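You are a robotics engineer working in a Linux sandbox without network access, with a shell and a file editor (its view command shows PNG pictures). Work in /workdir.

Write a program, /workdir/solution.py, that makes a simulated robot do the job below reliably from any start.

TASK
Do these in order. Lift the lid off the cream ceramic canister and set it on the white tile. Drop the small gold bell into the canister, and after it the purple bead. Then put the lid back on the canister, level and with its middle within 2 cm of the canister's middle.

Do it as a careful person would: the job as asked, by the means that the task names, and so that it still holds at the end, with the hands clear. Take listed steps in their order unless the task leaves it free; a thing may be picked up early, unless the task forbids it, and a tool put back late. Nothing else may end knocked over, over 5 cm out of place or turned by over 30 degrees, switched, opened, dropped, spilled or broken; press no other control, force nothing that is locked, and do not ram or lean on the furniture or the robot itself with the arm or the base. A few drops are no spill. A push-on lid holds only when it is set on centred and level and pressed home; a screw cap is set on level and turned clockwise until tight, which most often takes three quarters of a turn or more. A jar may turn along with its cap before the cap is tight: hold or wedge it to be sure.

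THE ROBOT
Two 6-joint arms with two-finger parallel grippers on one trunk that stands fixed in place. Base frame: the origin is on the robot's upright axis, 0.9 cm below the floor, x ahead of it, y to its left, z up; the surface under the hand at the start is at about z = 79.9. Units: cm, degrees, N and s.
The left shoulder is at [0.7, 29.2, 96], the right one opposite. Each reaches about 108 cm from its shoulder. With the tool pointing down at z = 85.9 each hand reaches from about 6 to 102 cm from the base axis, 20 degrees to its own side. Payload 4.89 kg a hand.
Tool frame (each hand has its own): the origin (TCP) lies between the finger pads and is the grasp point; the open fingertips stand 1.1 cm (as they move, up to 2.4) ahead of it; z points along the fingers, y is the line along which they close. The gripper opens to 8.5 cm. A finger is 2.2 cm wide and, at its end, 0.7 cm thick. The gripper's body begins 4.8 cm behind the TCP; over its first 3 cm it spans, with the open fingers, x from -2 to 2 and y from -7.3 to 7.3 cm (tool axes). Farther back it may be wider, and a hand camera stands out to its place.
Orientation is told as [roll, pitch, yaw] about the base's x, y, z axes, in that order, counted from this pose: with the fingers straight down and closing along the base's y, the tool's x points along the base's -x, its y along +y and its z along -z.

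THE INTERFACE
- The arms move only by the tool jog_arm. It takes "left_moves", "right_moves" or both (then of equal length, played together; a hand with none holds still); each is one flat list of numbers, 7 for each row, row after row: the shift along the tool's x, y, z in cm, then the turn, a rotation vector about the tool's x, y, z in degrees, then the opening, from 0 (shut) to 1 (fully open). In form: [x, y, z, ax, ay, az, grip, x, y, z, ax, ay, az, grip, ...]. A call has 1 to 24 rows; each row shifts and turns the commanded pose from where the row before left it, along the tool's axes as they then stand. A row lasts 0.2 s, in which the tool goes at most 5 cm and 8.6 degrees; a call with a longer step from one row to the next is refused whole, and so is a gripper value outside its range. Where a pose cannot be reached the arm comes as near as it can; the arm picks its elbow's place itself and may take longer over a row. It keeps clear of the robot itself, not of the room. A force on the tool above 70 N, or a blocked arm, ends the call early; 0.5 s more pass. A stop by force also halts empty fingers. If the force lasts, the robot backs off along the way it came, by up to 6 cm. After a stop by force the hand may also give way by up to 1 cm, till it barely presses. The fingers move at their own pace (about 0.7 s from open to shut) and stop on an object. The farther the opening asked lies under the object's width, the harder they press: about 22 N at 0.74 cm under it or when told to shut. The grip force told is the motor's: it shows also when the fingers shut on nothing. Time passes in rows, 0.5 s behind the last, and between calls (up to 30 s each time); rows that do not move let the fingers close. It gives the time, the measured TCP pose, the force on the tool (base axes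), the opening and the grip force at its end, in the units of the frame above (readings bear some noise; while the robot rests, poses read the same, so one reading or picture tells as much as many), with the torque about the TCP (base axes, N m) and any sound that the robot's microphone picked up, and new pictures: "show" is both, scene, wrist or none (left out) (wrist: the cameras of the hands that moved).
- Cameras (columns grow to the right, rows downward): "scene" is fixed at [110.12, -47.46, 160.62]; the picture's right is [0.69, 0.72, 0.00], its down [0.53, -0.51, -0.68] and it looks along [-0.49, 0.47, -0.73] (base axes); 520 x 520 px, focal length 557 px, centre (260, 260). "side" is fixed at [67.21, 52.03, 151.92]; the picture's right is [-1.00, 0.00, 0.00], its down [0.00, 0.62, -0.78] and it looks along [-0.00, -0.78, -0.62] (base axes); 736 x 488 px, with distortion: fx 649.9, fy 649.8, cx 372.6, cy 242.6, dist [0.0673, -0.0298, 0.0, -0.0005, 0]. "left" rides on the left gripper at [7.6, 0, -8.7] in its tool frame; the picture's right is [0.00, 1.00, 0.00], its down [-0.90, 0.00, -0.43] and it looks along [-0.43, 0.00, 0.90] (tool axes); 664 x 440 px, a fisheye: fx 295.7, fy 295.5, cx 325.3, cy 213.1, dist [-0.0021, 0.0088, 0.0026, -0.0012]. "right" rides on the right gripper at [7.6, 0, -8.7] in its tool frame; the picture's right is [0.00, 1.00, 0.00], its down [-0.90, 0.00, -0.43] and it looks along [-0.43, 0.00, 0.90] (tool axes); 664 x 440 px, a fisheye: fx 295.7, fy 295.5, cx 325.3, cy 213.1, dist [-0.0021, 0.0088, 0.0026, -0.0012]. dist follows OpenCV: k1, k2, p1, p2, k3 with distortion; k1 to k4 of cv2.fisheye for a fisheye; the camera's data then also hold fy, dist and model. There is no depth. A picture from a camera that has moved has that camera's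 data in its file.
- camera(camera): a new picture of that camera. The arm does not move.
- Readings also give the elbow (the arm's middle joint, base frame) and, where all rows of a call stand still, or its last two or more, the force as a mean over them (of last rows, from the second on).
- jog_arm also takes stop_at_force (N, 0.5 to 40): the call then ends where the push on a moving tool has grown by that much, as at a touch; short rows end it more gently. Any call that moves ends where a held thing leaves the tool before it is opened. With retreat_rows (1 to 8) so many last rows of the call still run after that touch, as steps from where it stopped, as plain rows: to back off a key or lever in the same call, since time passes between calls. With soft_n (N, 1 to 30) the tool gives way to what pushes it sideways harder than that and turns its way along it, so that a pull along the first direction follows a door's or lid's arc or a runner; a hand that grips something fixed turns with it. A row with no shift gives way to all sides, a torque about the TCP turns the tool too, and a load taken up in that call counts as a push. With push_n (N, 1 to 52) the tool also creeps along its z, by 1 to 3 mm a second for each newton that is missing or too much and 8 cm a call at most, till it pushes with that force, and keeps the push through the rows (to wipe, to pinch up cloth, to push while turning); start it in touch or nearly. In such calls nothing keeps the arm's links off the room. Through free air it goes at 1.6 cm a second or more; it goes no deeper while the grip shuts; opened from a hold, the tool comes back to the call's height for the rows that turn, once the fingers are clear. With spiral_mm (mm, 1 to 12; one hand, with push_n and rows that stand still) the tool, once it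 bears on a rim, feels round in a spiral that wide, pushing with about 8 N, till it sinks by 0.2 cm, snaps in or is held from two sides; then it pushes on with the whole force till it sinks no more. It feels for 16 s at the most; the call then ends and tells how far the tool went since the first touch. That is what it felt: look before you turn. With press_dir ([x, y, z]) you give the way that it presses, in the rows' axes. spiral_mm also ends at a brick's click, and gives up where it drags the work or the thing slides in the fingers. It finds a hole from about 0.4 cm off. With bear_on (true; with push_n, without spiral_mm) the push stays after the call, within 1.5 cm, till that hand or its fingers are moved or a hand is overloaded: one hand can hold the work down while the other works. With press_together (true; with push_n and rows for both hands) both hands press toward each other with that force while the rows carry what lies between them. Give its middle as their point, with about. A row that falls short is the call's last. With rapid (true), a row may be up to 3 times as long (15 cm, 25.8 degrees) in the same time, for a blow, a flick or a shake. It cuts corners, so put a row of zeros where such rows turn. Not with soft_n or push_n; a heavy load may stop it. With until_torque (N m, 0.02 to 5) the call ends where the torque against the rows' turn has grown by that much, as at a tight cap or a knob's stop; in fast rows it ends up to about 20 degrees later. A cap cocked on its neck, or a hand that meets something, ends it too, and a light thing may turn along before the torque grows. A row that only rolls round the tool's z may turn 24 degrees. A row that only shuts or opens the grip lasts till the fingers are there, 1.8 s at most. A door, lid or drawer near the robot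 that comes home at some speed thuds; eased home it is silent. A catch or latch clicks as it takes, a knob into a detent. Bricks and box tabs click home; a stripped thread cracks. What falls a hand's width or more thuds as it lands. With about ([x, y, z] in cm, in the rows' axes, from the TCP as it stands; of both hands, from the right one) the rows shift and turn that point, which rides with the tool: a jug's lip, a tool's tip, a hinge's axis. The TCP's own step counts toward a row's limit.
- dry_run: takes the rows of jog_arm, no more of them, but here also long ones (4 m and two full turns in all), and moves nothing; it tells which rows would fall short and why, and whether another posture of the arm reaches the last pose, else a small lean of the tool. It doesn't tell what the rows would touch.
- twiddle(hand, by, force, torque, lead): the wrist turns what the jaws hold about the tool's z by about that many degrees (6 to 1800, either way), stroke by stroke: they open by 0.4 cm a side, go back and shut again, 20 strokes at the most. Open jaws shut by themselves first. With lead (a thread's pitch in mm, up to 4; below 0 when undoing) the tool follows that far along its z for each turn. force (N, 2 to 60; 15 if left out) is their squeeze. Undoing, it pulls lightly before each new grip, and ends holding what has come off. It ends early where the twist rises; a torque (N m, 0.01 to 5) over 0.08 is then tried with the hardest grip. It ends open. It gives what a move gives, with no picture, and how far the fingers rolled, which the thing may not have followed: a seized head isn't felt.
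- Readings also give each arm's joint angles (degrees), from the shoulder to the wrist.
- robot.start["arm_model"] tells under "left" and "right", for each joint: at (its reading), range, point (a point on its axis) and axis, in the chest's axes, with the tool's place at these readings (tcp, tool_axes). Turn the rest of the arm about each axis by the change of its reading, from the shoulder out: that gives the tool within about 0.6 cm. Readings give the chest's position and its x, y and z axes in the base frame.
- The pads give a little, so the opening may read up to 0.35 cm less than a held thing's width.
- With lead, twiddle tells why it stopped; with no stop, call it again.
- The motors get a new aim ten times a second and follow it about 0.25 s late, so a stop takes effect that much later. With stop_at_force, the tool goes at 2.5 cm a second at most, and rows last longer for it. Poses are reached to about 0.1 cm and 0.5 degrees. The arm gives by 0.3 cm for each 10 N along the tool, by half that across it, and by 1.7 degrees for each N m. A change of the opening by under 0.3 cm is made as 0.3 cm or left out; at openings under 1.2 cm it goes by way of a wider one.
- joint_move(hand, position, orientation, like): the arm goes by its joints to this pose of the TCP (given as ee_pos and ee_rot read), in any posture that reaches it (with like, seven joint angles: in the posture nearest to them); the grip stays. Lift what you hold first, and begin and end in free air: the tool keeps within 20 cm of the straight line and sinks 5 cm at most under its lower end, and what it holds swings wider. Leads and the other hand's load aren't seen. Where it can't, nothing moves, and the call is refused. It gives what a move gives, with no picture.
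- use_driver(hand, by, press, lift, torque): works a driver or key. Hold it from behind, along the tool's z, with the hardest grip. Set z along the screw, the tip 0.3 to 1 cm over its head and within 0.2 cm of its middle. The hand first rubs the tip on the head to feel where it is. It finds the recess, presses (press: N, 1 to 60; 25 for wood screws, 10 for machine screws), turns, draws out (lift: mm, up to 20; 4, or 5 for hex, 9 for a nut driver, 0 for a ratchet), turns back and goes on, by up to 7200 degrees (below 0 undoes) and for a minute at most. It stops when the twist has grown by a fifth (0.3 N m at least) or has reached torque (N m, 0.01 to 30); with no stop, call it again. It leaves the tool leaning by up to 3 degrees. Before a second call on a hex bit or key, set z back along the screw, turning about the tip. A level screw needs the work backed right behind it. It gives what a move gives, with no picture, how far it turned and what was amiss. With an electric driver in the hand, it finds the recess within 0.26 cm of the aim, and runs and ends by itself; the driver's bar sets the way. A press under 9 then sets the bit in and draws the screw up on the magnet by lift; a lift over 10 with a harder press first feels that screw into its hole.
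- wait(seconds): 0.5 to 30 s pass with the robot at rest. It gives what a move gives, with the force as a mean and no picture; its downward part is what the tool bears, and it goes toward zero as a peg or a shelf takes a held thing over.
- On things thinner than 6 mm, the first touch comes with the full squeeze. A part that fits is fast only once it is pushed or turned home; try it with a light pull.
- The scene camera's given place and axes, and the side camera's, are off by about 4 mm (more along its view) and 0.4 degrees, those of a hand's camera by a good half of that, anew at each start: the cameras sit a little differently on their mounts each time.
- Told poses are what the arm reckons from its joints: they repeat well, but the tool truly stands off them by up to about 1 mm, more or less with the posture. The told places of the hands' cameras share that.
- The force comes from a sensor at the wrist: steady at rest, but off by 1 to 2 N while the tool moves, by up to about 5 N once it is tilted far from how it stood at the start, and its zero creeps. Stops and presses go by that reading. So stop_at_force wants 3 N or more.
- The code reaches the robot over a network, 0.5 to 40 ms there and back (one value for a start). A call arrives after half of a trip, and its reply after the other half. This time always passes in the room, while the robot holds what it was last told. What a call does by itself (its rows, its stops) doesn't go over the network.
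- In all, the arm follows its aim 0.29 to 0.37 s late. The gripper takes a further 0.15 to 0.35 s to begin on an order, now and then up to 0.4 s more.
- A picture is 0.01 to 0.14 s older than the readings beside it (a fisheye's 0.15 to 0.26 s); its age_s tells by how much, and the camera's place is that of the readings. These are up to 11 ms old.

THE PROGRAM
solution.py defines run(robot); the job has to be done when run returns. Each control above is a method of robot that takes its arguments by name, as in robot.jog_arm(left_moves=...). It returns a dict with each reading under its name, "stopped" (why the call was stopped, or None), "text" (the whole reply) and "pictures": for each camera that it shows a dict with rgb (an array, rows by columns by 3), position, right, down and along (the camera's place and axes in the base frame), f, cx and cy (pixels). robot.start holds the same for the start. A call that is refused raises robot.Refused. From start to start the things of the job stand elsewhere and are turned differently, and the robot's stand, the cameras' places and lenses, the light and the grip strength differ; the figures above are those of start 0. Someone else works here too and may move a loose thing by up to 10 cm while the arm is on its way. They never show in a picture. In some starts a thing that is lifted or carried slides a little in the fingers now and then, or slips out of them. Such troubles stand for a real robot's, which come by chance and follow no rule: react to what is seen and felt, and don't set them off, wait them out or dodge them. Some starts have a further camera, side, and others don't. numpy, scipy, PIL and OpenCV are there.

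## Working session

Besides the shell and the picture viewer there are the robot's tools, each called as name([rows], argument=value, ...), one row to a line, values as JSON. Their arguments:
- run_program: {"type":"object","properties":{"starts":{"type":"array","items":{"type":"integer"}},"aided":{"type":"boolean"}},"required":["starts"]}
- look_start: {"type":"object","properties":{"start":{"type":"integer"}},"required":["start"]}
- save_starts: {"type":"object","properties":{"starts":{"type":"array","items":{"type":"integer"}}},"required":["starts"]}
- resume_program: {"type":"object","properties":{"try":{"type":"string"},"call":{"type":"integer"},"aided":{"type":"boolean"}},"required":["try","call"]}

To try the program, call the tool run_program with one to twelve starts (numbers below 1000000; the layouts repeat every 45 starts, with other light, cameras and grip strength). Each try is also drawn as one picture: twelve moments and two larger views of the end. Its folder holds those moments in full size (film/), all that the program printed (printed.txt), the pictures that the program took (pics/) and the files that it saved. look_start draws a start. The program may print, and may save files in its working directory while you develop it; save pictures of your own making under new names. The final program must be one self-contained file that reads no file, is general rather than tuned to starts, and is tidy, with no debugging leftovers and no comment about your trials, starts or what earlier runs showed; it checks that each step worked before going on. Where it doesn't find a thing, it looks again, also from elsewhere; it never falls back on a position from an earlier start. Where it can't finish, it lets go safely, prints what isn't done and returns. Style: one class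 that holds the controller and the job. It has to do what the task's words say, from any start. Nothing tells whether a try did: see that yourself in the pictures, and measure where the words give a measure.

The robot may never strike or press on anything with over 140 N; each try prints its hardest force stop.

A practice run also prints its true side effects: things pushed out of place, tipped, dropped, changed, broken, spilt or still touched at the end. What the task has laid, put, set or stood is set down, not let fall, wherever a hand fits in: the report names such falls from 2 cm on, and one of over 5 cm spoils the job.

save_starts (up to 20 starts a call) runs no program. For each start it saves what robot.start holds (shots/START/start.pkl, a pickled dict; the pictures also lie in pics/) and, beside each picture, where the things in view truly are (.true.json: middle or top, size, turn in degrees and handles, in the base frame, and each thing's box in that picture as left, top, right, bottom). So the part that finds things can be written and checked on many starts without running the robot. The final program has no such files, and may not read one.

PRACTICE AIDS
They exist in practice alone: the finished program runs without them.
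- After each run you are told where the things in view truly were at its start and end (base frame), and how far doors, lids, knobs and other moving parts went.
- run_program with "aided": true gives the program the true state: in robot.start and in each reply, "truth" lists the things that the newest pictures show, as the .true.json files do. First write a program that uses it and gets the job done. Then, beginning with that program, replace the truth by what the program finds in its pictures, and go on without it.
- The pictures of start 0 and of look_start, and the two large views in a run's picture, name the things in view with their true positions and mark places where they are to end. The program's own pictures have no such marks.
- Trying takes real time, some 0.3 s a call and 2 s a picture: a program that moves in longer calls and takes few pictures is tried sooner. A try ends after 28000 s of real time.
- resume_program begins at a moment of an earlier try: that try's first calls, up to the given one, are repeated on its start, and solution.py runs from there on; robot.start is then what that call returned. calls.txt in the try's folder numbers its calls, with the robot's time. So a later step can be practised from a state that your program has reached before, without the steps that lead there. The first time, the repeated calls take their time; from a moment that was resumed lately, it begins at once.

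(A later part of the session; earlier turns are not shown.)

```bash
cd /workdir/dev; cat > chk.py <<'E'
import glob,re,sys,numpy as np
for run in sorted(glob.glob('/workdir/runs/'+sys.argv[1]),key=lambda r:(r.split('_start')[0],int(re.sub(r'\D','',r.split('start')[1])))):
    T={};T0={};L=open(run+'/log.txt').read();F=0
    for m in re.finditer(r'\s+true (.*) (\[.*\]) yaw (\S+) tilt (\S+)',L):
        T[m[1]]=np.array(eval(m[2])+[float(m[3]),float(m[4])]);T0.setdefault(m[1],T[m[1]])
    for m in re.finditer(r' F (\[.*?\])',L): F=max(F,np.linalg.norm(eval(m[1])))
    c=T['canister'];d=lambda k:np.linalg.norm(T[k][:2]-c[:2])
    print(run.split('/')[-1].ljust(13),'side' if 'cam side' in L else '    ','lid off %.2f dz %.1f tilt %.0f | bell %.1f bead %.1f | can moved %.1f turn %.0f | thimble %.1f | F %.0f | mishaps %d'%(d('canister lid'),T['canister lid'][2]-c[2],T['canister lid'][4],d('jingle bell'),d('wooden bead'),np.linalg.norm(c[:2]-T0['canister'][:2]),(c[3]-T0['canister'][3]+180)%360-180,np.linalg.norm(T['thimble'][:2]-T0['thimble'][:2]),F,len(re.findall('\* recover',L))))
E
python3 chk.py '00[78]*'; cd ..; for s in 91 97; do echo == $s; grep -v "spot_near\|fit_circle" runs/008_start$s/log.txt | cut -c1-190 | grep -B7 -A22 '^!! \(open\|close\)'; done
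```

```text
007_start9    side lid off 0.22 dz 6.4 tilt 0 | bell 1.4 bead 3.0 | can moved 0.0 turn 0 | thimble 0.0 | F 3 | mishaps 0
007_start13   side lid off 0.10 dz 6.4 tilt 0 | bell 1.0 bead 1.5 | can moved 0.0 turn 0 | thimble 0.0 | F 2 | mishaps 1
007_start51   side lid off 0.20 dz 6.4 tilt 0 | bell 2.8 bead 0.5 | can moved 0.2 turn 4 | thimble 0.0 | F 5 | mishaps 0
007_start56   side lid off 0.10 dz 6.4 tilt 0 | bell 2.6 bead 2.5 | can moved 0.0 turn 0 | thimble 0.0 | F 4 | mishaps 0
008_start90   side lid off 0.10 dz 6.4 tilt 0 | bell 2.2 bead 0.6 | can moved 0.0 turn 0 | thimble 0.0 | F 2 | mishaps 0
008_start91   side lid off 0.22 dz 6.4 tilt 0 | bell 1.4 bead 1.3 | can moved 0.0 turn 0 | thimble 0.0 | F 2 | mishaps 1
008_start92   side lid off 0.10 dz 6.4 tilt 0 | bell 1.5 bead 2.7 | can moved 0.0 turn 0 | thimble 0.0 | F 2 | mishaps 1
008_start93   side lid off 0.14 dz 6.4 tilt 0 | bell 1.6 bead 2.6 | can moved 0.0 turn 0 | thimble 0.0 | F 4 | mishaps 0
008_start94   side lid off 0.10 dz 6.4 tilt 0 | bell 2.5 bead 3.2 | can moved 0.0 turn 0 | thimble 0.0 | F 3 | mishaps 0
008_start95   side lid off 0.14 dz 6.4 tilt 0 | bell 2.9 bead 1.5 | can moved 0.2 turn 0 | thimble 0.0 | F 4 | mishaps 0
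008_start96   side lid off 0.10 dz 6.4 tilt 0 | bell 2.9 bead 2.5 | can moved 0.2 turn -3 | thimble 0.0 | F 3 | mishaps 0
008_start97   side lid off 0.30 dz 6.4 tilt 0 | bell 2.9 bead 1.3 | can moved 0.0 turn 0 | thimble 0.0 | F 3 | mishaps 1
008_start98   side lid off 0.20 dz 6.4 tilt 0 | bell 0.9 bead 2.7 | can moved 0.0 turn 0 | thimble 0.0 | F 3 | mishaps 1
008_start99   side lid off 0.32 dz 6.4 tilt 0 | bell 2.4 bead 1.1 | can moved 0.0 turn 0 | thimble 0.0 | F 2 | mishaps 0
008_start100  side lid off 0.10 dz 6.4 tilt 0 | bell 2.3 bead 2.9 | can moved 0.0 turn 0 | thimble 0.0 | F 4 | mishaps 0
008_start101  side lid off 0.14 dz 6.4 tilt 0 | bell 2.2 bead 2.4 | can moved 0.0 turn 0 | thimble 0.0 | F 2 | mishaps 0
== 91
    10 . 26.0 r [93.83, -4.47, 93.3] [0.1, 22.5, -146.7] F [0.9, 0.3, 0.9] w 4.2 stopped in row 14 (right hand): TOUCH; the commanded pose now lies on the row's line, as far along as the too
* touch_down ['right'] 0.16317970935293147 tableERR -0.25
    11 . 26.8 r [93.86, -4.57, 93.69] [0.0, 22.4, -146.7] F [0.6, 1.0, -0.3] w 4.2 
    12 . 29.0 r [93.84, -4.53, 93.77] [0.0, 22.4, -146.8] F [0.8, 0.2, 0.2] w 2.17 
    13 . 30.2 r [93.85, -4.51, 95.27] [0.0, 22.4, -146.8] F [0.8, 0.4, -1.4] w 2.17 
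    14 . 31.3 r [93.82, -4.61, 97.94] [0.0, 22.4, -146.8] F [0.4, 0.8, -0.2] w 1.47 
    15 . 31.6 r [93.82, -4.6, 97.9] [0.0, 22.4, -146.8] F [0.6, 0.8, -0.3] w 0.0 stopped in row 1 (right hand): the held thing left the tool; the commanded pose is now the measured one
!! open_canister [] the lid is not in the fingers
    17 . 34.0 r [93.82, -4.6, 97.9] [0.0, 22.4, -146.8] F [0.3, 0.8, 0.0] w 0.59 
    18 . 35.2 r [93.82, -4.6, 97.9] [0.0, 22.4, -146.8] F [0.3, 0.9, -0.3] w 1.4 
    19 . 38.5 r [49.95, -33.94, 112.39] [0.0, 0.3, -167.1] F [-0.4, 0.5, -0.7] w 1.4 
* recover [] None 
    20 cam scene
    21 cam right
    22 cam left
    23 cam side
* spot ['lid'] (([93.5 , -3.75]), (0.5010788)) 
* spot ['lid'] (([93.5 , -4.25]), (1.9917101)) 
* search ['lid'] 90.41311134178417 at [93.5  -4.25] ERR [-0.4   0.05]
* spot ['tile'] (([ 94.  , -18.25]), (2.0195913)) 
* search ['tile'] 80.11311134178416 at [ 94.   -18.25] ERR [-0.5   0.45]
* plan_lid [] ('right', (33.34151184304601), (22.5)) 
    24 . 42.8 r [50.0, -34.03, 112.44] [0.1, 0.1, -167.0] F [0.0, 0.6, -0.3] w 8.5 
    25 . 45.9 r [90.63, -19.79, 98.02] [-0.2, 22.5, -154.7] F [1.3, 0.3, 0.3] w 8.5 
    26 cam right
* see ['tile'] 1.019803902718501 at [ 95.   -18.45] ERR [0.5  0.25]
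* plan_lid [] ('right', (33.34151184304601), (22.5)) 
* plan_lid [] ('right', (33.34151184304601), (22.5)) 
    27 . 47.5 r [93.23, -4.51, 98.02] [0.2, 22.6, -146.7] F [0.9, 0.9, 0.0] w 8.5 
    28 cam right
== 97
    84 . 119.6 l [94.67, -3.79, 87.75] [-0.1, 30.3, 147.8] F [-0.6, -0.2, -2.1] w 4.2 
    85 . 121.5 l [94.66, -3.81, 85.22] [-0.1, 29.8, 147.7] F [-0.6, -0.4, -1.5] w 4.2 
    86 . 125.2 l [94.61, -3.75, 84.17] [0.5, 29.8, 148.1] F [-0.4, -0.7, -0.5] w 4.2 stopped in row 16 (left hand): TOUCH; the commanded pose now lies on the row's line, as far along as the 
* touch_down ['left'] -0.04999999999999716 tableERR 0.04
    87 . 126.0 l [94.67, -3.79, 84.64] [-0.1, 30.3, 147.8] F [-0.4, 0.2, -1.9] w 4.2 
    88 . 127.5 l [94.68, -3.8, 84.66] [0.0, 30.3, 147.8] F [-0.5, 0.3, -2.4] w 2.07 
    89 . 129.1 l [94.67, -3.78, 86.3] [-0.1, 30.4, 147.8] F [-0.3, -0.2, -0.1] w 0.0 stopped in row 3 (left hand): the held thing left the tool; the commanded pose is now the measured one
!! close_canister [] the lid is not in the fingers
    91 . 131.4 l [94.67, -3.78, 86.33] [-0.1, 30.4, 147.8] F [-1.0, -0.4, -1.0] w 0.59 
    92 . 132.4 l [94.66, -3.78, 86.33] [0.0, 30.4, 147.8] F [-0.8, -0.5, -1.7] w 1.4 
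    93 . 134.3 l [94.74, -4.1, 97.75] [-0.1, 29.8, 147.8] F [-0.5, -0.3, -2.2] w 1.4 
    94 . 137.8 l [50.08, 34.13, 112.21] [0.3, 0.2, 172.0] F [-0.4, -0.2, -0.1] w 1.4 
* recover [] None 
    95 cam scene
        true canister lid [94.5, -4.7, 81.8] yaw -78.0 tilt 0
    96 cam right
    97 cam left
    98 cam side
* spot ['lid'] (([94.75, -4.25]), (1.9512686)) 
* spot ['lid'] (([ 93.5 , -11.75]), (0.44948497)) 
* search ['lid'] 81.04470561128966 at [94.75 -4.25] ERR [0.25 0.45]
* spot ['canister'] (([97.25, 10.  ]), (0.8699829)) 
* search ['canister'] 89.34470561128965 at [97.25 10.  ] ERR [-0.35  0.  ]
* spot ['tile'] (([94.75, -3.5 ]), (1.3764193)) 
* search ['tile'] 79.94470561128965 at [94.75 -3.5 ] ERR [-0.05  0.4 ]
* plan_lid [] ('left', (-37.522580182426864), (30.0)) 
    99 . 142.0 l [50.12, 34.1, 112.25] [0.1, -0.1, 172.0] F [0.1, -0.2, -0.2] w 8.51 
    100 . 145.3 l [93.98, 11.76, 98.01] [-0.3, 22.5, 150.6] F [-0.5, 0.2, -1.2] w 8.51 
    101 cam left
* see ['canister'] 0.7683594588279977 at [97.98  9.75] ERR [ 0.38 -0.25]/workdir/dev/chk.py:8: SyntaxWarning: invalid escape sequence '\*'
  print(run.split('/')[-1].ljust(13),'side' if 'cam side' in L else '    ','lid off %.2f dz %.1f tilt %.0f | bell %.1f bead %.1f | can moved %.1f turn %.0f | thimble %.1f | F %.0f | mishaps %d'%(d('canister lid'),T['canister lid'][2]-c[2],T['canister lid'][4],d('jingle bell'),d('wooden bead'),np.linalg.norm(c[:2]-T0['canister'][:2]),(c[3]-T0['canister'][3]+180)%360-180,np.linalg.norm(T['thimble'][:2]-T0['thimble'][:2]),F,len(re.findall('\* recover',L))))
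```

```bash
cd /workdir; sed -i "s/re.findall('\\\\\* recover'/re.findall(r'\\\\* recover'/" dev/chk.py; for r in runs/*; do [ -f $r/pics/000_side.png ] || echo "no side: $r"; done; for r in shots/*; do ls $r/pics | grep -q side || echo "no side: $r"; done; grep -h "left the tool" -B3 runs/*/log.txt | grep -v "^\*\|true" | cut -c1-130
```

```text
    40 . 66.8 l [84.3, 29.92, 80.88] [-0.3, 17.9, 161.2] F [0.1, 0.2, -0.8] w 3.96 
    41 . 68.3 l [84.3, 29.92, 80.89] [-0.3, 17.9, 161.2] F [0.1, 0.2, -0.3] w 1.2 
    42 . 69.5 l [84.25, 30.08, 83.76] [0.3, 17.4, 161.3] F [0.1, 0.6, -0.2] w 1.2 
    43 . 71.3 l [84.32, 30.03, 93.12] [-0.2, 17.4, 161.2] F [0.1, 0.0, -0.5] w 0.0 stopped in row 5 (left hand): the held thing le
--
    107 . 183.6 r [86.53, -19.9, 84.72] [-0.1, 30.2, -138.3] F [0.0, -0.2, -2.4] w 4.14 
    108 . 185.1 r [86.52, -19.9, 84.73] [-0.1, 30.2, -138.3] F [-0.3, -0.3, -2.1] w 2.2 
    109 . 186.4 r [86.5, -19.89, 86.26] [-0.1, 30.2, -138.3] F [-0.2, -0.3, -3.1] w 2.2 
    110 . 188.0 r [86.53, -20.02, 95.84] [-0.1, 29.8, -138.8] F [-0.9, 0.3, -2.3] w 0.0 stopped in row 6 (right hand): the held th
--
    15 . 30.7 r [86.77, 4.44, 93.2] [-0.1, 22.5, -145.1] F [0.6, -0.4, -0.3] w 2.15 
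    16 . 31.9 r [86.78, 4.44, 94.67] [0.0, 22.5, -145.1] F [0.6, -0.4, -1.8] w 2.15 
    17 . 33.0 r [86.78, 4.45, 97.27] [0.0, 22.5, -145.1] F [0.8, -0.5, -1.8] w 2.15 
    18 . 34.4 r [89.87, -2.13, 97.24] [0.2, 22.5, -145.3] F [0.4, -0.2, -0.8] w 0.0 stopped in row 5 (right hand): the held thing 
--
    14 . 31.0 r [87.13, 4.81, 93.99] [-0.3, 22.3, -140.4] F [0.6, -1.3, -1.7] w 4.24 
    15 . 32.9 r [87.11, 4.81, 94.04] [-0.4, 22.7, -140.4] F [0.8, -1.5, -1.1] w 2.16 
    16 . 34.1 r [87.09, 4.84, 95.49] [0.1, 22.8, -140.2] F [0.9, -1.4, -1.8] w 2.16 
    17 . 35.5 r [87.09, 4.85, 98.26] [0.3, 22.3, -140.1] F [1.2, -1.1, -0.9] w 0.0 stopped in row 2 (right hand): the held thing l
--
    13 . 23.1 l [89.44, 10.81, 93.31] [0.0, 22.2, 126.0] F [-0.2, 0.7, -0.4] w 4.16 
    14 . 24.9 l [89.43, 10.81, 93.32] [0.0, 22.2, 126.0] F [0.1, 0.5, -0.2] w 2.16 
    15 . 26.3 l [89.41, 10.81, 94.91] [0.0, 22.3, 126.0] F [-0.1, 0.7, 0.5] w 0.0 stopped in row 3 (left hand): the held thing lef
--
    12 . 29.0 r [93.84, -4.53, 93.77] [0.0, 22.4, -146.8] F [0.8, 0.2, 0.2] w 2.17 
    13 . 30.2 r [93.85, -4.51, 95.27] [0.0, 22.4, -146.8] F [0.8, 0.4, -1.4] w 2.17 
    14 . 31.3 r [93.82, -4.61, 97.94] [0.0, 22.4, -146.8] F [0.4, 0.8, -0.2] w 1.47 
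    15 . 31.6 r [93.82, -4.6, 97.9] [0.0, 22.4, -146.8] F [0.6, 0.8, -0.3] w 0.0 stopped in row 1 (right hand): the held thing lef
--
    87 . 126.0 l [94.67, -3.79, 84.64] [-0.1, 30.3, 147.8] F [-0.4, 0.2, -1.9] w 4.2 
    88 . 127.5 l [94.68, -3.8, 84.66] [0.0, 30.3, 147.8] F [-0.5, 0.3, -2.4] w 2.07 
    89 . 129.1 l [94.67, -3.78, 86.3] [-0.1, 30.4, 147.8] F [-0.3, -0.2, -0.1] w 0.0 stopped in row 3 (left hand): the held thing 
```

```bash
cd /workdir; cat > dev/noside.py <<'E'


_run0 = run


def run(robot):
    robot.start["pictures"].pop("side", None)
    _run0(robot)
E
cat dev/job.py dev/wrap.py dev/noside.py > solution.py; python3 -c "import solution"
```

```text
(no output)
```

run_program(starts=[102,103,104,105,106,107,108,109,17,62,52,53], aided=true)

```text
start 102: the program ran to its end; ended at 322 s after 203 calls; force stops 0; side effects: none; picture: runs/009_start102/film.png
truly, at the start (base frame, cm): canister lid middle [87.3, 10.1, 90.2], turned -131.0 degrees; fern tile middle [85.8, -7.2, 79.1], turned 59.0 degrees; jingle bell middle [79.3, 19.7, 79.8], turned -139.0 degrees; canister middle [87.3, 10.1, 83.8], turned -131.0 degrees; wooden bead middle [82.4, 21.6, 79.6], turned -177.0 degrees; chalk stick middle [74.8, -35.1, 81.2], turned 154.0 degrees
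truly, at the end (base frame, cm): canister lid middle [87.0, 10.2, 90.2], turned -132.0 degrees; fern tile middle [85.8, -7.2, 79.1], turned 59.0 degrees; jingle bell middle [87.6, 9.7, 79.8], turned -54.0 degrees; canister middle [87.2, 10.1, 83.8], turned -129.0 degrees; wooden bead middle [85.5, 9.6, 80.0], turned -89.0 degrees; quilting ruler middle [64.7, -42.0, 79.0], turned -176.0 degrees; chalk stick middle [74.8, -35.1, 81.2], turned 154.0 degrees; chalk stick middle [76.7, -36.0, 81.2], turned 154.0 degrees; chalk box middle [76.7, -36.0, 80.4], turned 154.0 degrees; chalk stick middle [78.6, -36.9, 81.2], turned 154.0 degrees
truly, parts that move: sewing cabinet lid turns from 0 (shut) to 180 (open) degrees: -0 at the start, -0 to -0 on the way, -0 at the end
Trying to drop the bead in: the bead is not where it should be.
Trying to drop the bead in: the bead is not where it should be.
Trying to drop the bead in: the bead is not where it should be.
Trying to put the lid back on: the lid is not in the fingers.
The job is done.

start 103: the program ran to its end; ended at 186 s after 110 calls; force stops 0; side effects: none; picture: runs/009_start103/film.png
truly, at the start (base frame, cm): canister lid middle [87.3, 4.9, 89.6], turned -174.0 degrees; fern tile middle [86.1, -13.3, 78.5], turned 54.0 degrees; jingle bell middle [84.5, 29.8, 79.1], turned 48.0 degrees; canister middle [87.3, 4.9, 83.2], turned -174.0 degrees; wooden bead middle [93.1, 17.3, 79.0], turned -132.0 degrees; chalk stick middle [73.0, -32.8, 80.6], turned 150.0 degrees; quilting ruler middle [62.3, -38.8, 78.3], turned -180.0 degrees; chalk stick middle [74.8, -33.8, 80.6], turned 150.0 degrees; chalk box middle [74.8, -33.8, 79.8], turned 150.0 degrees; chalk stick middle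 [76.6, -34.9, 80.6], turned 150.0 degrees
truly, at the end (base frame, cm): canister lid middle [87.2, 5.0, 89.6], turned -178.0 degrees; fern tile middle [86.1, -13.3, 78.5], turned 54.0 degrees; jingle bell middle [88.6, 4.7, 79.2], turned 62.0 degrees; canister middle [87.3, 4.9, 83.2], turned -174.0 degrees; wooden bead middle [84.5, 5.3, 79.3], turned 166.0 degrees; quilting ruler middle [62.3, -38.8, 78.3], turned -180.0 degrees; chalk stick middle [73.0, -32.8, 80.6], turned 150.0 degrees; chalk stick middle [74.8, -33.8, 80.6], turned 150.0 degrees; chalk box middle [74.8, -33.8, 79.8], turned 150.0 degrees; chalk stick middle [76.6, -34.9, 80.6], turned 150.0 degrees
truly, parts that move: sewing cabinet lid turns from 0 (shut) to 180 (open) degrees: -0 at the start, -0 to -0 on the way, -0 at the end
The job is done.

start 104: the program ran to its end; ended at 202 s after 140 calls; force stops 0; side effects: none; picture: runs/009_start104/film.png
truly, at the start (base frame, cm): canister lid middle [89.6, 10.5, 91.2], turned -87.0 degrees; fern tile middle [87.6, -3.1, 80.1], turned -172.0 degrees; jingle bell middle [95.3, 18.5, 80.8], turned -137.0 degrees; canister middle [89.6, 10.5, 84.8], turned -87.0 degrees; wooden bead middle [102.4, 10.9, 80.6], turned -155.0 degrees
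truly, at the end (base frame, cm): canister lid middle [89.8, 10.9, 91.2], turned -87.0 degrees; fern tile middle [87.6, -3.1, 80.1], turned -172.0 degrees; jingle bell middle [89.7, 13.0, 80.8], turned -160.0 degrees; canister middle [89.8, 10.7, 84.8], turned -86.0 degrees; wooden bead middle [89.9, 9.2, 81.0], turned 3.0 degrees; quilting ruler middle [68.6, -36.7, 79.9], turned -177.0 degrees; chalk stick middle [79.0, -30.1, 82.2], turned 153.0 degrees; chalk stick middle [80.9, -31.0, 82.2], turned 153.0 degrees; chalk box middle [80.9, -31.0, 81.4], turned 153.0 degrees; chalk stick middle [82.7, -32.0, 82.2], turned 153.0 degrees
truly, parts that move: sewing cabinet lid turns from 0 (shut) to 180 (open) degrees: -0 at the start, -0 to -0 on the way, -0 at the end
The job is done.

start 105: the program ran to its end; ended at 208 s after 137 calls; force stops 0; side effects: none; picture: runs/009_start105/film.png
truly, at the start (base frame, cm): canister lid middle [87.1, 4.5, 90.5], turned 5.0 degrees; fern tile middle [94.0, -10.1, 79.4], turned -174.0 degrees; jingle bell middle [84.3, -5.7, 80.1], turned -153.0 degrees; canister middle [87.1, 4.5, 84.1], turned 5.0 degrees; wooden bead middle [100.7, 3.0, 79.9], turned -145.0 degrees; chalk stick middle [72.6, -38.1, 81.5], turned 149.0 degrees; quilting ruler middle [61.8, -44.1, 79.3], turned 179.0 degrees; chalk stick middle [74.4, -39.2, 81.5], turned 149.0 degrees; chalk box middle [74.4, -39.2, 80.7], turned 149.0 degrees; chalk stick middle [76.2, -40.3, 81.5], turned 149.0 degrees
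truly, at the end (base frame, cm): canister lid middle [87.3, 4.7, 90.5], turned 4.0 degrees; fern tile middle [94.0, -10.1, 79.4], turned -174.0 degrees; jingle bell middle [88.8, 7.1, 80.5], turned 90.0 degrees; canister middle [87.4, 4.6, 84.1], turned 9.0 degrees; wooden bead middle [89.7, 4.4, 80.3], turned -118.0 degrees; quilting ruler middle [61.8, -44.1, 79.3], turned 179.0 degrees; chalk stick middle [72.6, -38.1, 81.5], turned 149.0 degrees; chalk stick middle [74.4, -39.2, 81.5], turned 149.0 degrees; chalk box middle [74.4, -39.2, 80.7], turned 149.0 degrees; chalk stick middle [76.2, -40.3, 81.5], turned 149.0 degrees
truly, parts that move: sewing cabinet lid turns from 0 (shut) to 180 (open) degrees: -0 at the start, -0 to -0 on the way, -0 at the end
The job is done.

start 106: the program ran to its end; ended at 200 s after 136 calls; force stops 0; side effects: none; picture: runs/009_start106/film.png
truly, at the start (base frame, cm): canister lid middle [85.6, -5.3, 90.1], turned -56.0 degrees; fern tile middle [86.5, -20.9, 78.9], turned -11.0 degrees; jingle bell middle [85.7, 8.3, 79.6], turned -144.0 degrees; canister middle [85.6, -5.2, 83.6], turned -56.0 degrees; wooden bead middle [94.3, -7.2, 79.4], turned 11.0 degrees
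truly, at the end (base frame, cm): canister lid middle [85.5, -5.2, 90.1], turned -56.0 degrees; fern tile middle [86.5, -20.9, 78.9], turned -11.0 degrees; jingle bell middle [86.9, -6.6, 79.7], turned -129.0 degrees; canister middle [85.6, -5.3, 83.6], turned -60.0 degrees; wooden bead middle [84.3, -6.9, 79.8], turned -42.0 degrees; quilting ruler middle [61.9, -48.4, 78.8], turned -180.0 degrees; chalk stick middle [72.5, -42.3, 81.0], turned 150.0 degrees; chalk stick middle [74.3, -43.4, 81.0], turned 150.0 degrees; chalk box middle [74.3, -43.4, 80.2], turned 150.0 degrees; chalk stick middle [76.2, -44.4, 81.0], turned 150.0 degrees
truly, parts that move: sewing cabinet lid turns from 0 (shut) to 180 (open) degrees: -0 at the start, -0 to -0 on the way, -0 at the end
The job is done.

start 107: the program ran to its end; ended at 275 s after 141 calls; force stops 0; side effects: none; picture: runs/009_start107/film.png
truly, at the start (base frame, cm): canister lid middle [90.7, 8.0, 90.3], turned -66.0 degrees; fern tile middle [96.3, -8.0, 79.2], turned 121.0 degrees; jingle bell middle [101.2, 15.1, 79.8], turned 172.0 degrees; canister middle [90.7, 8.0, 83.9], turned -66.0 degrees; wooden bead middle [97.9, 20.0, 79.7], turned -175.0 degrees; quilting ruler middle [69.9, -41.5, 79.0], turned -179.0 degrees; chalk stick middle [80.5, -35.2, 81.3], turned 151.0 degrees
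truly, at the end (base frame, cm): canister lid middle [90.7, 8.1, 90.3], turned -65.0 degrees; fern tile middle [96.3, -8.0, 79.2], turned 121.0 degrees; jingle bell middle [90.1, 11.2, 79.9], turned -92.0 degrees; canister middle [90.7, 8.2, 83.9], turned -68.0 degrees; wooden bead middle [93.1, 7.8, 80.0], turned -62.0 degrees; quilting ruler middle [69.9, -41.5, 79.0], turned -179.0 degrees; chalk stick middle [80.5, -35.2, 81.3], turned 151.0 degrees; chalk stick middle [82.3, -36.2, 81.3], turned 151.0 degrees
truly, parts that move: sewing cabinet lid turns from 0 (shut) to 180 (open) degrees: -0 at the start, -0 to -0 on the way, -0 at the end
The job is done.

start 108: the program ran to its end; ended at 202 s after 137 calls; force stops 0; side effects: none; picture: runs/009_start108/film.png
truly, at the start (base frame, cm): canister lid middle [99.5, 9.1, 90.7], turned -64.0 degrees; fern tile middle [96.1, -7.7, 79.6], turned 21.0 degrees; jingle bell middle [94.1, 29.2, 80.3], turned -112.0 degrees; canister middle [99.5, 9.1, 84.3], turned -64.0 degrees; wooden bead middle [100.0, 25.1, 80.1], turned -54.0 degrees
truly, at the end (base frame, cm): canister lid middle [99.6, 9.2, 90.7], turned -67.0 degrees; fern tile middle [96.1, -7.7, 79.6], turned 21.0 degrees; jingle bell middle [96.7, 9.1, 80.3], turned -109.0 degrees; canister middle [99.5, 9.1, 84.3], turned -64.0 degrees; wooden bead middle [98.7, 8.5, 80.5], turned -18.0 degrees; quilting ruler middle [70.0, -38.2, 79.5], turned -179.0 degrees; chalk stick middle [80.6, -31.9, 81.7], turned 151.0 degrees; chalk stick middle [82.4, -32.9, 81.7], turned 151.0 degrees; chalk box middle [82.4, -32.9, 80.9], turned 151.0 degrees
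truly, parts that move: sewing cabinet lid turns from 0 (shut) to 180 (open) degrees: -0 at the start, -0 to -0 on the way, -0 at the end
Trying to drop the bead in: the bead is not where it should be.
Trying to drop the bead in: the bead is not in the fingers.
The job is done.

start 109: the program ran to its end; ended at 167 s after 105 calls; force stops 0; side effects: none; picture: runs/009_start109/film.png
truly, at the start (base frame, cm): canister lid middle [80.2, 29.0, 89.9], turned -150.0 degrees; fern tile middle [84.5, -13.3, 78.8], turned -158.0 degrees; jingle bell middle [64.5, 34.0, 79.5], turned 87.0 degrees; canister middle [80.2, 29.0, 83.5], turned -150.0 degrees; wooden bead middle [95.8, 13.0, 79.3], turned -107.0 degrees
truly, at the end (base frame, cm): canister lid middle [80.2, 29.1, 89.9], turned -149.0 degrees; fern tile middle [84.5, -13.3, 78.8], turned -158.0 degrees; jingle bell middle [81.8, 28.9, 79.9], turned 47.0 degrees; canister middle [80.2, 29.0, 83.5], turned -150.0 degrees; wooden bead middle [80.3, 28.5, 79.7], turned 6.0 degrees; quilting ruler middle [64.5, -34.1, 78.6], turned -173.0 degrees; chalk stick middle [74.4, -26.8, 80.9], turned 157.0 degrees; chalk stick middle [76.3, -27.6, 80.9], turned 157.0 degrees; chalk box middle [76.3, -27.6, 80.1], turned 157.0 degrees; chalk stick middle [78.2, -28.4, 80.9], turned 157.0 degrees
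truly, parts that move: sewing cabinet lid turns from 0 (shut) to 180 (open) degrees: -0 at the start, -0 to -0 on the way, -0 at the end; fourth walnut drawer slides from 0 (shut) to 281 (open) mm: 0 at the start, 0 to 0 on the way, 0 at the end
The job is done.

start 17: the program ran to its end; ended at 266 s after 144 calls; force stops 0; side effects: none; picture: runs/009_start17/film.png
truly, at the start (base frame, cm): canister lid middle [90.7, 8.0, 91.4], turned -66.0 degrees; fern tile middle [96.3, -8.0, 80.3], turned 121.0 degrees; jingle bell middle [101.2, 15.1, 80.9], turned 172.0 degrees; canister middle [90.7, 8.0, 85.0], turned -66.0 degrees; wooden bead middle [97.9, 20.0, 80.8], turned -175.0 degrees
truly, at the end (base frame, cm): canister lid middle [90.8, 8.1, 91.4], turned -66.0 degrees; fern tile middle [96.3, -8.0, 80.3], turned 121.0 degrees; jingle bell middle [93.0, 6.6, 81.0], turned 58.0 degrees; canister middle [90.8, 8.1, 85.0], turned -65.0 degrees; wooden bead middle [88.1, 8.1, 81.1], turned 61.0 degrees; quilting ruler middle [69.9, -41.5, 80.1], turned -179.0 degrees; chalk stick middle [80.5, -35.2, 82.4], turned 151.0 degrees; chalk stick middle [82.3, -36.2, 82.4], turned 151.0 degrees
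truly, parts that move: sewing cabinet lid turns from 0 (shut) to 180 (open) degrees: -0 at the start, -0 to -0 on the way, -0 at the end
The job is done.

start 62: the program ran to its end; ended at 256 s after 141 calls; force stops 0; side effects: none; picture: runs/009_start62/film.png
truly, at the start (base frame, cm): canister lid middle [90.7, 8.0, 91.2], turned -66.0 degrees; fern tile middle [96.3, -8.0, 80.1], turned 121.0 degrees; jingle bell middle [101.2, 15.1, 80.8], turned 172.0 degrees; canister middle [90.7, 8.0, 84.8], turned -66.0 degrees; wooden bead middle [97.9, 20.0, 80.6], turned -175.0 degrees; quilting ruler middle [69.9, -41.5, 80.0], turned -179.0 degrees
truly, at the end (base frame, cm): canister lid middle [90.8, 8.2, 91.2], turned -66.0 degrees; fern tile middle [96.3, -8.0, 80.1], turned 121.0 degrees; jingle bell middle [91.1, 8.4, 80.8], turned 117.0 degrees; canister middle [90.7, 8.2, 84.8], turned -68.0 degrees; wooden bead middle [93.3, 8.0, 81.0], turned -46.0 degrees; quilting ruler middle [69.9, -41.5, 80.0], turned -179.0 degrees; chalk stick middle [80.5, -35.2, 82.2], turned 151.0 degrees; chalk stick middle [82.3, -36.2, 82.2], turned 151.0 degrees
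truly, parts that move: sewing cabinet lid turns from 0 (shut) to 180 (open) degrees: -0 at the start, -0 to -0 on the way, -0 at the end
The job is done.

start 52: the program ran to its end; ended at 167 s after 114 calls; force stops 0; side effects: none; picture: runs/009_start52/film.png
truly, at the start (base frame, cm): canister lid middle [97.6, 10.0, 89.6], turned -85.0 degrees; fern tile middle [94.8, -3.9, 78.5], turned 16.0 degrees; jingle bell middle [83.8, 8.3, 79.2], turned -80.0 degrees; canister middle [97.6, 10.0, 83.2], turned -85.0 degrees; wooden bead middle [83.2, 20.9, 79.0], turned -130.0 degrees
truly, at the end (base frame, cm): canister lid middle [97.6, 10.2, 89.9], turned -81.0 degrees; fern tile middle [94.8, -3.9, 78.5], turned 16.0 degrees; jingle bell middle [99.5, 8.9, 79.2], turned 2.0 degrees; canister middle [97.6, 10.0, 83.2], turned -85.0 degrees; wooden bead middle [96.5, 12.4, 79.4], turned -51.0 degrees; quilting ruler middle [67.7, -38.7, 78.4], turned -176.0 degrees; chalk stick middle [77.9, -31.9, 80.6], turned 154.0 degrees; chalk stick middle [79.8, -32.8, 80.6], turned 154.0 degrees; chalk box middle [79.8, -32.8, 79.8], turned 154.0 degrees; chalk stick middle [81.7, -33.7, 80.6], turned 154.0 degrees
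truly, parts that move: sewing cabinet lid turns from 0 (shut) to 180 (open) degrees: -0 at the start, -0 to -0 on the way, -0 at the end
Trying to drop the bell in: the bell is not where it should be.
The job is done.

start 53: the program ran to its end; ended at 192 s after 109 calls; force stops 0; side effects: none; picture: runs/009_start53/film.png
truly, at the start (base frame, cm): canister lid middle [94.7, -1.3, 90.3], turned 26.0 degrees; fern tile middle [92.0, -16.4, 79.2], turned 156.0 degrees; jingle bell middle [89.3, 17.7, 79.8], turned -3.0 degrees; canister middle [94.7, -1.3, 83.9], turned 26.0 degrees; wooden bead middle [94.6, 12.4, 79.7], turned 36.0 degrees; chalk stick middle [73.1, -36.4, 81.3], turned 149.0 degrees; chalk stick middle [74.9, -37.5, 81.3], turned 149.0 degrees; quilting ruler middle [62.3, -42.3, 79.0], turned 179.0 degrees; chalk box middle [74.9, -37.5, 80.5], turned 149.0 degrees; chalk stick middle [76.7, -38.6, 81.3], turned 149.0 degrees
truly, at the end (base frame, cm): canister lid middle [94.6, -1.2, 90.3], turned 31.0 degrees; fern tile middle [92.0, -16.4, 79.2], turned 156.0 degrees; jingle bell middle [94.0, -0.9, 79.9], turned -12.0 degrees; canister middle [94.7, -1.3, 83.9], turned 26.0 degrees; wooden bead middle [92.5, -0.6, 80.0], turned -7.0 degrees; quilting ruler middle [62.3, -42.3, 79.0], turned 179.0 degrees; chalk stick middle [73.1, -36.4, 81.3], turned 149.0 degrees; chalk stick middle [74.9, -37.5, 81.3], turned 149.0 degrees; chalk box middle [74.9, -37.5, 80.5], turned 149.0 degrees; chalk stick middle [76.7, -38.6, 81.3], turned 149.0 degrees
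truly, parts that move: sewing cabinet lid turns from 0 (shut) to 180 (open) degrees: -0 at the start, -0 to -0 on the way, -0 at the end
The job is done.
```

```bash
cd /workdir; python3 dev/chk.py '009*'; tail -42 runs/009_start52/log.txt | cut -c1-170
```

```text
009_start17        lid off 0.00 dz 6.4 tilt 0 | bell 2.7 bead 2.7 | can moved 0.1 turn 1 | thimble 0.0 | F 3 | mishaps 0
009_start52        lid off 0.20 dz 6.7 tilt 3 | bell 2.2 bead 2.6 | can moved 0.0 turn 0 | thimble 0.0 | F 3 | mishaps 1
009_start53        lid off 0.14 dz 6.4 tilt 0 | bell 0.7 bead 2.3 | can moved 0.0 turn 0 | thimble 0.0 | F 3 | mishaps 0
009_start62        lid off 0.10 dz 6.4 tilt 0 | bell 0.4 bead 2.6 | can moved 0.2 turn -2 | thimble 0.0 | F 2 | mishaps 0
009_start102       lid off 0.22 dz 6.4 tilt 0 | bell 0.6 bead 1.8 | can moved 0.1 turn 2 | thimble 0.0 | F 4 | mishaps 4
009_start103       lid off 0.14 dz 6.4 tilt 0 | bell 1.3 bead 2.8 | can moved 0.0 turn 0 | thimble 0.0 | F 2 | mishaps 0
009_start104       lid off 0.20 dz 6.4 tilt 0 | bell 2.3 bead 1.5 | can moved 0.3 turn 1 | thimble 0.0 | F 4 | mishaps 0
009_start105       lid off 0.14 dz 6.4 tilt 0 | bell 2.9 bead 2.3 | can moved 0.3 turn 4 | thimble 0.0 | F 3 | mishaps 0
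009_start106       lid off 0.14 dz 6.5 tilt 0 | bell 1.8 bead 2.1 | can moved 0.1 turn -4 | thimble 0.0 | F 3 | mishaps 0
009_start107       lid off 0.10 dz 6.4 tilt 0 | bell 3.1 bead 2.4 | can moved 0.2 turn -2 | thimble 0.0 | F 4 | mishaps 0
009_start108       lid off 0.14 dz 6.4 tilt 0 | bell 2.8 bead 1.0 | can moved 0.0 turn 0 | thimble 0.0 | F 3 | mishaps 2
009_start109       lid off 0.10 dz 6.4 tilt 0 | bell 1.6 bead 0.5 | can moved 0.0 turn 0 | thimble 0.0 | F 3 | mishaps 0
    96 . 140.4 l [94.28, -3.62, 83.0] [0.0, 30.0, 142.6] F [0.5, 0.1, 2.7] w 4.21 stopped in row 15 (left hand): TOUCH; the commanded pose now lies on the row's line, as 
* touch_down ['left'] -0.04999999999999716 tableERR -0.03
    97 . 141.3 l [94.2, -3.65, 83.49] [0.0, 30.0, 142.6] F [-0.1, 0.2, 0.5] w 4.16 
    98 . 143.5 l [94.21, -3.64, 83.48] [0.1, 30.0, 142.6] F [-0.6, 0.0, 0.2] w 2.05 
    99 . 144.7 l [94.23, -3.63, 84.95] [0.1, 30.0, 142.6] F [-0.7, -0.1, -0.6] w 2.05 
    100 . 146.7 l [94.25, -3.62, 96.74] [-0.3, 30.2, 142.4] F [-0.3, 0.0, -0.2] w 2.05 
    101 . 149.6 l [89.53, 16.14, 96.69] [0.0, 29.8, 142.8] F [-0.3, -0.3, 0.4] w 2.05 
    102 cam left
        true canister lid [89.9, 15.7, 93.9] yaw -81.0 tilt 2
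* spot_near ['lid'] (([89.85, 15.72]), (0.8022318), (0.0)) 
* fit_circle [] [89.91 15.75 93.2 ] 
* look_with_lid ['left'] [ 0.38 -0.39 -3.49] 
* spot_near ['canister'] (([97.6 , 10.48]), (0.83963805), (0.0)) 
* fit_circle [] [97.64 10.32 87.83] 
* see ['canister'] 0.24538304894563126 at [97.64 10.32] ERR [0.04 0.32]
    103 . 151.4 l [97.18, 10.6, 96.72] [-0.1, 29.8, 142.9] F [0.2, 0.6, 0.8] w 2.05 
    104 . 152.8 l [97.29, 10.67, 94.93] [0.2, 30.2, 142.5] F [0.3, 0.3, 0.4] w 2.05 
    105 cam left
        true canister lid [97.7, 10.2, 92.2] yaw -82.0 tilt 2
* spot_near ['lid'] (([97.82, 10.44]), (0.80016285), (0.0)) 
* fit_circle [] [97.69 10.25 91.42] 
* look_with_lid ['left'] [ 0.4  -0.42 -3.51] 
* spot_near ['canister'] (([106.84,  12.72]), (0.31054333), (0.0)) 
* check_rim_hidden [] None 
    106 . 154.1 l [97.28, 10.75, 93.74] [0.3, 30.2, 142.5] F [-0.3, -0.5, 0.6] w 2.05 
    107 . 157.4 l [97.2, 10.69, 92.85] [-0.6, 30.0, 142.6] F [-0.6, -0.1, 1.5] w 2.05 stopped in row 14 (left hand): TOUCH; the commanded pose now lies on the row's line,
* touch_down ['left'] 0.26413927293756956 tableERR -0.03
    108 . 158.7 l [97.2, 10.69, 92.85] [-0.6, 30.0, 142.6] F [-0.8, -0.3, 1.3] w 2.6 
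    109 . 160.0 l [97.2, 10.69, 92.85] [-0.6, 30.0, 142.6] F [-0.6, 0.1, 1.2] w 3.4 
    110 . 161.2 l [97.2, 10.72, 96.87] [-0.1, 29.7, 142.8] F [-0.2, 0.2, 0.9] w 3.4 
    111 . 162.7 l [97.27, 10.73, 96.89] [0.1, 29.9, 142.9] F [0.2, -0.1, 0.5] w 8.51 
    112 . 163.6 l [97.2, 10.6, 96.67] [0.1, 29.9, 142.4] F [-0.5, 0.6, 1.7] w 8.51 
    113 cam left
        true canister lid [97.6, 10.2, 89.9] yaw -81.0 tilt 3
* spot_near ['lid'] (([97.44, 10.32]), (0.96488583), (0.0)) 
* fit_circle [] [97.53 10.34 89.27] 
* see ['lid'] 0.11241320179221405 at [97.53 10.34] ERR [-0.07  0.14]
* spot_near ['canister'] (([99.13, 11.14]), (0.3462359), (0.0)) 
* check_rim_hidden [] None 
* close_canister [] None 
    114 . 167.0 l [49.87, 33.88, 111.03] [-0.1, 0.5, 157.0] F [0.3, 0.2, -0.1] w 8.51 
mount {'left': array([-0.04, -0.12,  0.26]), 'right': array([-0.22,  0.12,  0.32])}
```

```bash
cd /workdir; grep -v "fit_circle" runs/009_start102/log.txt | cut -c1-170 | grep -B9 '^!! drop'; echo ======; grep -v "fit_circle" runs/009_start108/log.txt | cut -c1-170 | grep -B16 -A8 '^!! drop.*fingers'
```

```text
* see ['canister'] 0.20867428780485972 at [87.29 10.04] ERR [-0.01 -0.06]
* see_trinkets [] None [[82.4, 21.5], [94.1, 19.5]]
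* plan_pick ['bead'] ('left', 3.9, ([ 82.17,  21.66,  81.6 , -24.99,  17.5 ]), ([ 82.17,  21.66,  93.83, -24.99,  17.5 ])) 
    61 . 106.4 l [82.19, 21.57, 93.85] [0.0, 17.5, 155.0] F [-1.0, -0.1, -1.7] w 3.92 
    62 . 110.8 l [82.11, 21.72, 84.6] [0.0, 17.5, 155.0] F [-1.2, -0.2, -1.0] w 3.92 
    63 cam left
        true wooden bead [86.8, 16.9, 79.6] yaw 180.0 tilt 6
* spot_near ['bead'] (([81.4, 23.3]), (3.655298e-17), (0.0)) 
* see ['bead'] inf at [82.5 21.5] ERR [-4.3  4.6]
!! drop_ball ['bead'] the bead is not where it should be
--
* spot_near ['canister'] (([87.25, 10.  ]), (0.8904331), (0.0)) 
* see ['canister'] 0.027144545616846226 at [87.26  9.98] ERR [-0.04 -0.12]
* see_trinkets [] None [[86.8, 16.7], [94.0, 19.3]]
* plan_pick ['bead'] ('left', 3.9, ([ 86.78,  17.12,  81.6 , -87.35,  17.5 ]), ([ 86.78,  17.12,  93.83, -87.35,  17.5 ])) 
    75 . 127.0 l [86.74, 17.17, 93.83] [0.2, 17.5, 92.7] F [0.2, -0.1, -0.8] w 3.88 
    76 . 131.3 l [86.78, 17.11, 84.57] [0.1, 17.4, 92.7] F [0.3, -0.5, -0.2] w 3.88 
    77 cam left
* spot_near ['bead'] (([85.9 , 17.45]), (0.0024303677), (0.0)) 
* see ['bead'] inf at [86.8  16.75] ERR [ 0.   -0.15]
!! drop_ball ['bead'] the bead is not where it should be
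--
* spot_near ['canister'] (([87.25, 10.2 ]), (0.9017339), (0.0)) 
* see ['canister'] 0.04575697925149437 at [87.26  9.95] ERR [-0.04 -0.15]
* see_trinkets [] None [[86.8, 16.7], [94.0, 19.3]]
* plan_pick ['bead'] ('left', 3.9, ([ 86.78,  17.12,  81.6 , -87.35,  17.5 ]), ([ 86.78,  17.12,  93.83, -87.35,  17.5 ])) 
    89 . 149.9 l [86.75, 17.09, 93.82] [-0.4, 17.7, 92.4] F [0.2, -0.4, -0.6] w 3.88 
    90 . 154.3 l [86.75, 17.09, 84.63] [0.2, 17.7, 92.6] F [0.7, -0.7, -0.6] w 3.88 
    91 cam left
* spot_near ['bead'] (([86.2 , 17.35]), (0.024780722), (0.0)) 
* see ['bead'] inf at [86.8  16.75] ERR [ 0.   -0.15]
!! drop_ball ['bead'] the bead is not where it should be
======
* see ['canister'] 0.15272830355929928 at [99.64  8.95] ERR [ 0.14 -0.15]
* see_trinkets [] None [[93.8, 23.9], [103.2, 21.6]]
* plan_pick ['bead'] ('left', 3.9, ([ 93.56,  23.99,  82.18, -21.67,  17.5 ]), ([ 93.56,  23.99,  94.41, -21.67,  17.5 ])) 
    68 . 100.8 l [93.65, 24.07, 94.39] [0.1, 17.7, 158.2] F [0.8, -0.8, 0.2] w 3.92 
    69 . 105.1 l [93.54, 24.03, 85.17] [-0.2, 17.3, 158.1] F [0.6, -0.8, 0.4] w 3.92 
    70 cam left
* spot_near ['bead'] (([93.8 , 23.95]), (0.8491143), (0.0)) 
* see ['bead'] 0.141421356237309 at [93.8  23.95] ERR [0.1  0.05]
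    71 . 106.0 l [93.48, 24.14, 85.19] [0.1, 17.8, 158.7] F [0.9, -0.6, 0.6] w 3.92 
    72 . 107.9 l [93.39, 24.07, 82.48] [-0.1, 17.3, 158.1] F [0.5, -0.5, 0.7] w 3.92 
    73 . 110.7 l [93.35, 24.09, 81.82] [-0.1, 17.2, 158.2] F [0.8, 0.0, 0.6] w 3.92 stopped in row 11 (left hand): TOUCH; the commanded pose now lies on the row's line, a
* touch_down ['left'] -0.08723368246943153 tableERR 0.11
    74 . 111.5 l [93.47, 24.08, 82.04] [0.1, 17.6, 158.2] F [0.6, 0.1, -0.3] w 3.92 
    75 . 112.9 l [93.5, 24.09, 82.17] [0.1, 17.7, 158.7] F [0.7, 0.0, 2.5] w 1.56 
    76 . 114.4 l [93.54, 24.0, 85.09] [0.1, 17.7, 158.2] F [0.9, -0.4, -0.2] w 1.56 
    77 . 115.9 l [93.61, 23.91, 93.01] [-0.1, 17.2, 158.2] F [0.8, 0.2, -0.4] w 0.0 stopped in row 5 (left hand): the held thing left the tool; the commanded pose is now 
!! drop_ball ['bead'] the bead is not in the fingers
    79 . 118.2 l [93.6, 23.91, 93.02] [-0.1, 17.3, 158.2] F [0.5, 0.0, 0.1] w 0.6 
    80 . 119.2 l [93.6, 23.91, 93.02] [-0.1, 17.3, 158.2] F [0.7, 0.0, 0.0] w 1.4 
    81 . 120.0 l [93.53, 23.99, 94.41] [-0.1, 17.3, 158.2] F [0.5, -0.3, -0.1] w 1.4 
    82 . 123.0 l [49.93, 33.95, 112.34] [0.2, 0.1, 166.9] F [0.0, -0.1, 0.3] w 1.4 
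* recover [] None 
    83 . 124.7 l [50.0, 33.98, 112.33] [0.1, 0.1, 166.9] F [-0.3, -0.1, 0.2] w 8.52 
    84 . 128.2 l [96.33, 10.65, 94.3] [-0.1, 22.6, 150.4] F [1.0, 0.4, -0.3] w 8.52 
    85 cam left
```

```bash
cd /workdir/dev; cat show.py; python3 show.py 009_start102:77 009_start52:102,105,113; python3 -c "
import cv2;print(cv2.imread('m1.png').shape)"; cd ..; grep -h -B12 "check_rim_hidden" runs/00[789]*/log.txt | grep -c . ; for r in runs/00[789]*; do echo $r $(grep "touch_down" $r/log.txt | sed -n '1p;2p' | awk '{printf "%.2f ",$4}') "|" $(grep "touch_down" $r/log.txt | tail -2 | awk '{printf "%.2f ",$4}') $(grep "touch_down" $r/log.txt | tail -1 | awk '{print $6}') $(grep "look_with_lid" $r/log.txt | sed -n '1p;$p' | cut -d']' -f2- ) $(grep "see \['canister" $r/log.txt | tail -1 | sed 's/.*ERR//') $(grep "true canister lid" $r/log.txt | tail -2 | awk '{print $NF}') ; done
```

```text
from ds import *
import sys
ims=[];lab=[]
for a in sys.argv[1:]:
    run,ns=a.split(':');ns=[int(x) for x in ns.split(',')]
    for J,n,cam,p,T in frames('/workdir/runs/'+run):
        if n in ns: ims.append(cv2.resize(bgr(p['rgb']),(531,352)));lab.append('%s %d %s'%(run,n,cam))
        if n>max(ns): break
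cv2.imwrite('m1.png',mont(ims,3,lab))
(704, 1593, 3)
783
runs/007_start13 0.03 -0.03 | 0.00 -0.10 -0.10 [ 0.31 -0.32 -3.44] [ 0.29 -0.23 -3.42] [0.11 0.06] 0 0
runs/007_start51 0.11 -0.16 | -0.05 -0.16 0.13 [ 0.32 0.31 -3.41] [ 0.44 0.44 -3.41] [0.07 0.22] 0 0
runs/007_start56 -0.04 -0.15 | -0.04 -0.08 0.10 [ 0.59 -0.52 -3.44] [ 0.51 -0.54 -3.25] [0.09 0.06] 0 0
runs/007_start9 -0.07 -0.01 | 0.01 -0.08 -0.13 [ 0.2 0.2 -3.42] [ 0.13 0.22 -3.49] [0.01 0.22] 0 0
runs/008_start100 -0.72 0.33 | -0.21 0.26 0.19 [ 0.29 0.48 -2.85] [ 0.2 0.41 -2.97] [-0. 0.38] 0 0
runs/008_start101 0.02 -0.11 | -0.07 -0.13 0.12 [ 0.66 -0.64 -3.41] [ 0.62 -0.59 -3.28] [0.11 0.14] 0 0
runs/008_start90 -0.32 0.17 | 0.00 0.18 -0.02 [ 0.32 0.3 -3.21] [ 0.24 0.27 -3.19] [0.08 0.31] 0 0
runs/008_start91 0.16 0.02 | -0.01 -0.14 -0.09 [ 0.2 0.16 -3.43] [ 0.31 0.26 -3.49] [0.06 0.14] 0 0
runs/008_start92 0.12 -0.08 | -0.01 -0.13 0.04 [ 0.48 0.36 -3.43] [ 0.33 0.3 -3.5 ] [0.05 0.19] 1 0
runs/008_start93 0.02 0.10 | -0.00 -0.06 0.05 [ 0.15 0.19 -3.31] [ 0.24 0.25 -3.45] [-0.01 0.13] 1 0
runs/008_start94 -0.04 -0.07 | -0.04 -0.09 0.01 [ 0.22 0.23 -3.5 ] [ 0.24 0.2 -3.38] [0.02 0.18] 0 0
runs/008_start95 0.03 0.15 | 0.00 -0.02 0.01 [ 0.34 0.31 -3.28] [ 0.38 0.19 -3.39] [0.05 0.11] 0 0
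runs/008_start96 -0.03 -0.18 | 0.00 -0.18 0.12 [ 0.36 0.38 -3.52] [ 0.44 0.52 -3.51] [0.07 0.14] 0 0
runs/008_start97 0.15 -0.10 | -0.06 -0.19 0.04 [ 0.47 -0.32 -3.41] [ 0.44 -0.37 -3.5 ] [0.12 0.08] 1 0
runs/008_start98 0.02 0.05 | 0.02 -0.07 -0.04 [ 0.25 0.24 -3.32] [ 0.39 0.27 -3.41] [0.03 0.19] 0 0
runs/008_start99 -0.03 -0.02 | 0.00 -0.05 -0.05 [ 0.46 -0.08 -3.36] [ 0.52 -0.12 -3.43] [0.01 0.23] 0 0
runs/009_start102 -0.01 -0.05 | -0.01 -0.11 0.03 [ 0.33 -0.36 -3.42] [ 0.45 -0.46 -3.55] [-0.01 -0.01] 4 0
runs/009_start103 0.01 -0.06 | -0.01 -0.03 -0.03 [ 0.22 -0.26 -3.46] [ 0.3 -0.3 -3.49] [0.07 0.05] 0 0
runs/009_start104 0.01 -0.04 | 0.03 -0.07 0.03 [ 0.18 -0.29 -3.44] [ 0.36 -0.22 -3.44] [0.15 0.09] 0 0
runs/009_start105 -0.03 0.01 | 0.02 -0.04 -0.02 [ 0.26 0.2 -3.36] [ 0.29 0.23 -3.4 ] [-0.05 0.29] 0 0
runs/009_start106 -0.10 -0.02 | -0.02 -0.10 0.02 [ 0.3 0.27 -3.39] [ 0.28 0.24 -3.51] [-0.02 0.18] 0 0
runs/009_start107 0.22 -0.06 | -0.01 -0.08 0.01 [ 0.35 0.33 -3.39] [ 0.41 0.35 -3.43] [0.05 0.08] 0 0
runs/009_start108 0.06 -0.07 | -0.01 -0.07 0.11 [ 0.58 -0.4 -3.39] [ 0.52 -0.45 -3.38] [ 0.18 -0.01] 1 0
runs/009_start109 0.02 0.01 | 0.00 -0.06 0.04 [ 0.32 -0.31 -3.36] [ 0.36 -0.33 -3.44] [0.07 0.01] 0 0
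runs/009_start17 0.07 0.04 | 0.01 0.02 -0.05 [ 0.3 0.23 -3.43] [ 0.35 0.16 -3.39] [-0. -0.01] 0 0
runs/009_start52 0.06 -0.07 | -0.05 0.26 -0.03 [ 0.62 -0.25 -3.49] [ 0.4 -0.42 -3.51] [0.04 0.32] 2 3
runs/009_start53 0.07 -0.04 | -0.01 -0.06 -0.06 [ 0.44 0.27 -3.43] [ 0.29 0.16 -3.45] [-0.04 0.14] 0 0
runs/009_start62 0.04 -0.01 | -0.01 -0.02 0.02 [ 0.35 0.39 -3.39] [ 0.32 0.32 -3.38] [0.02 0.07] 0 0
```

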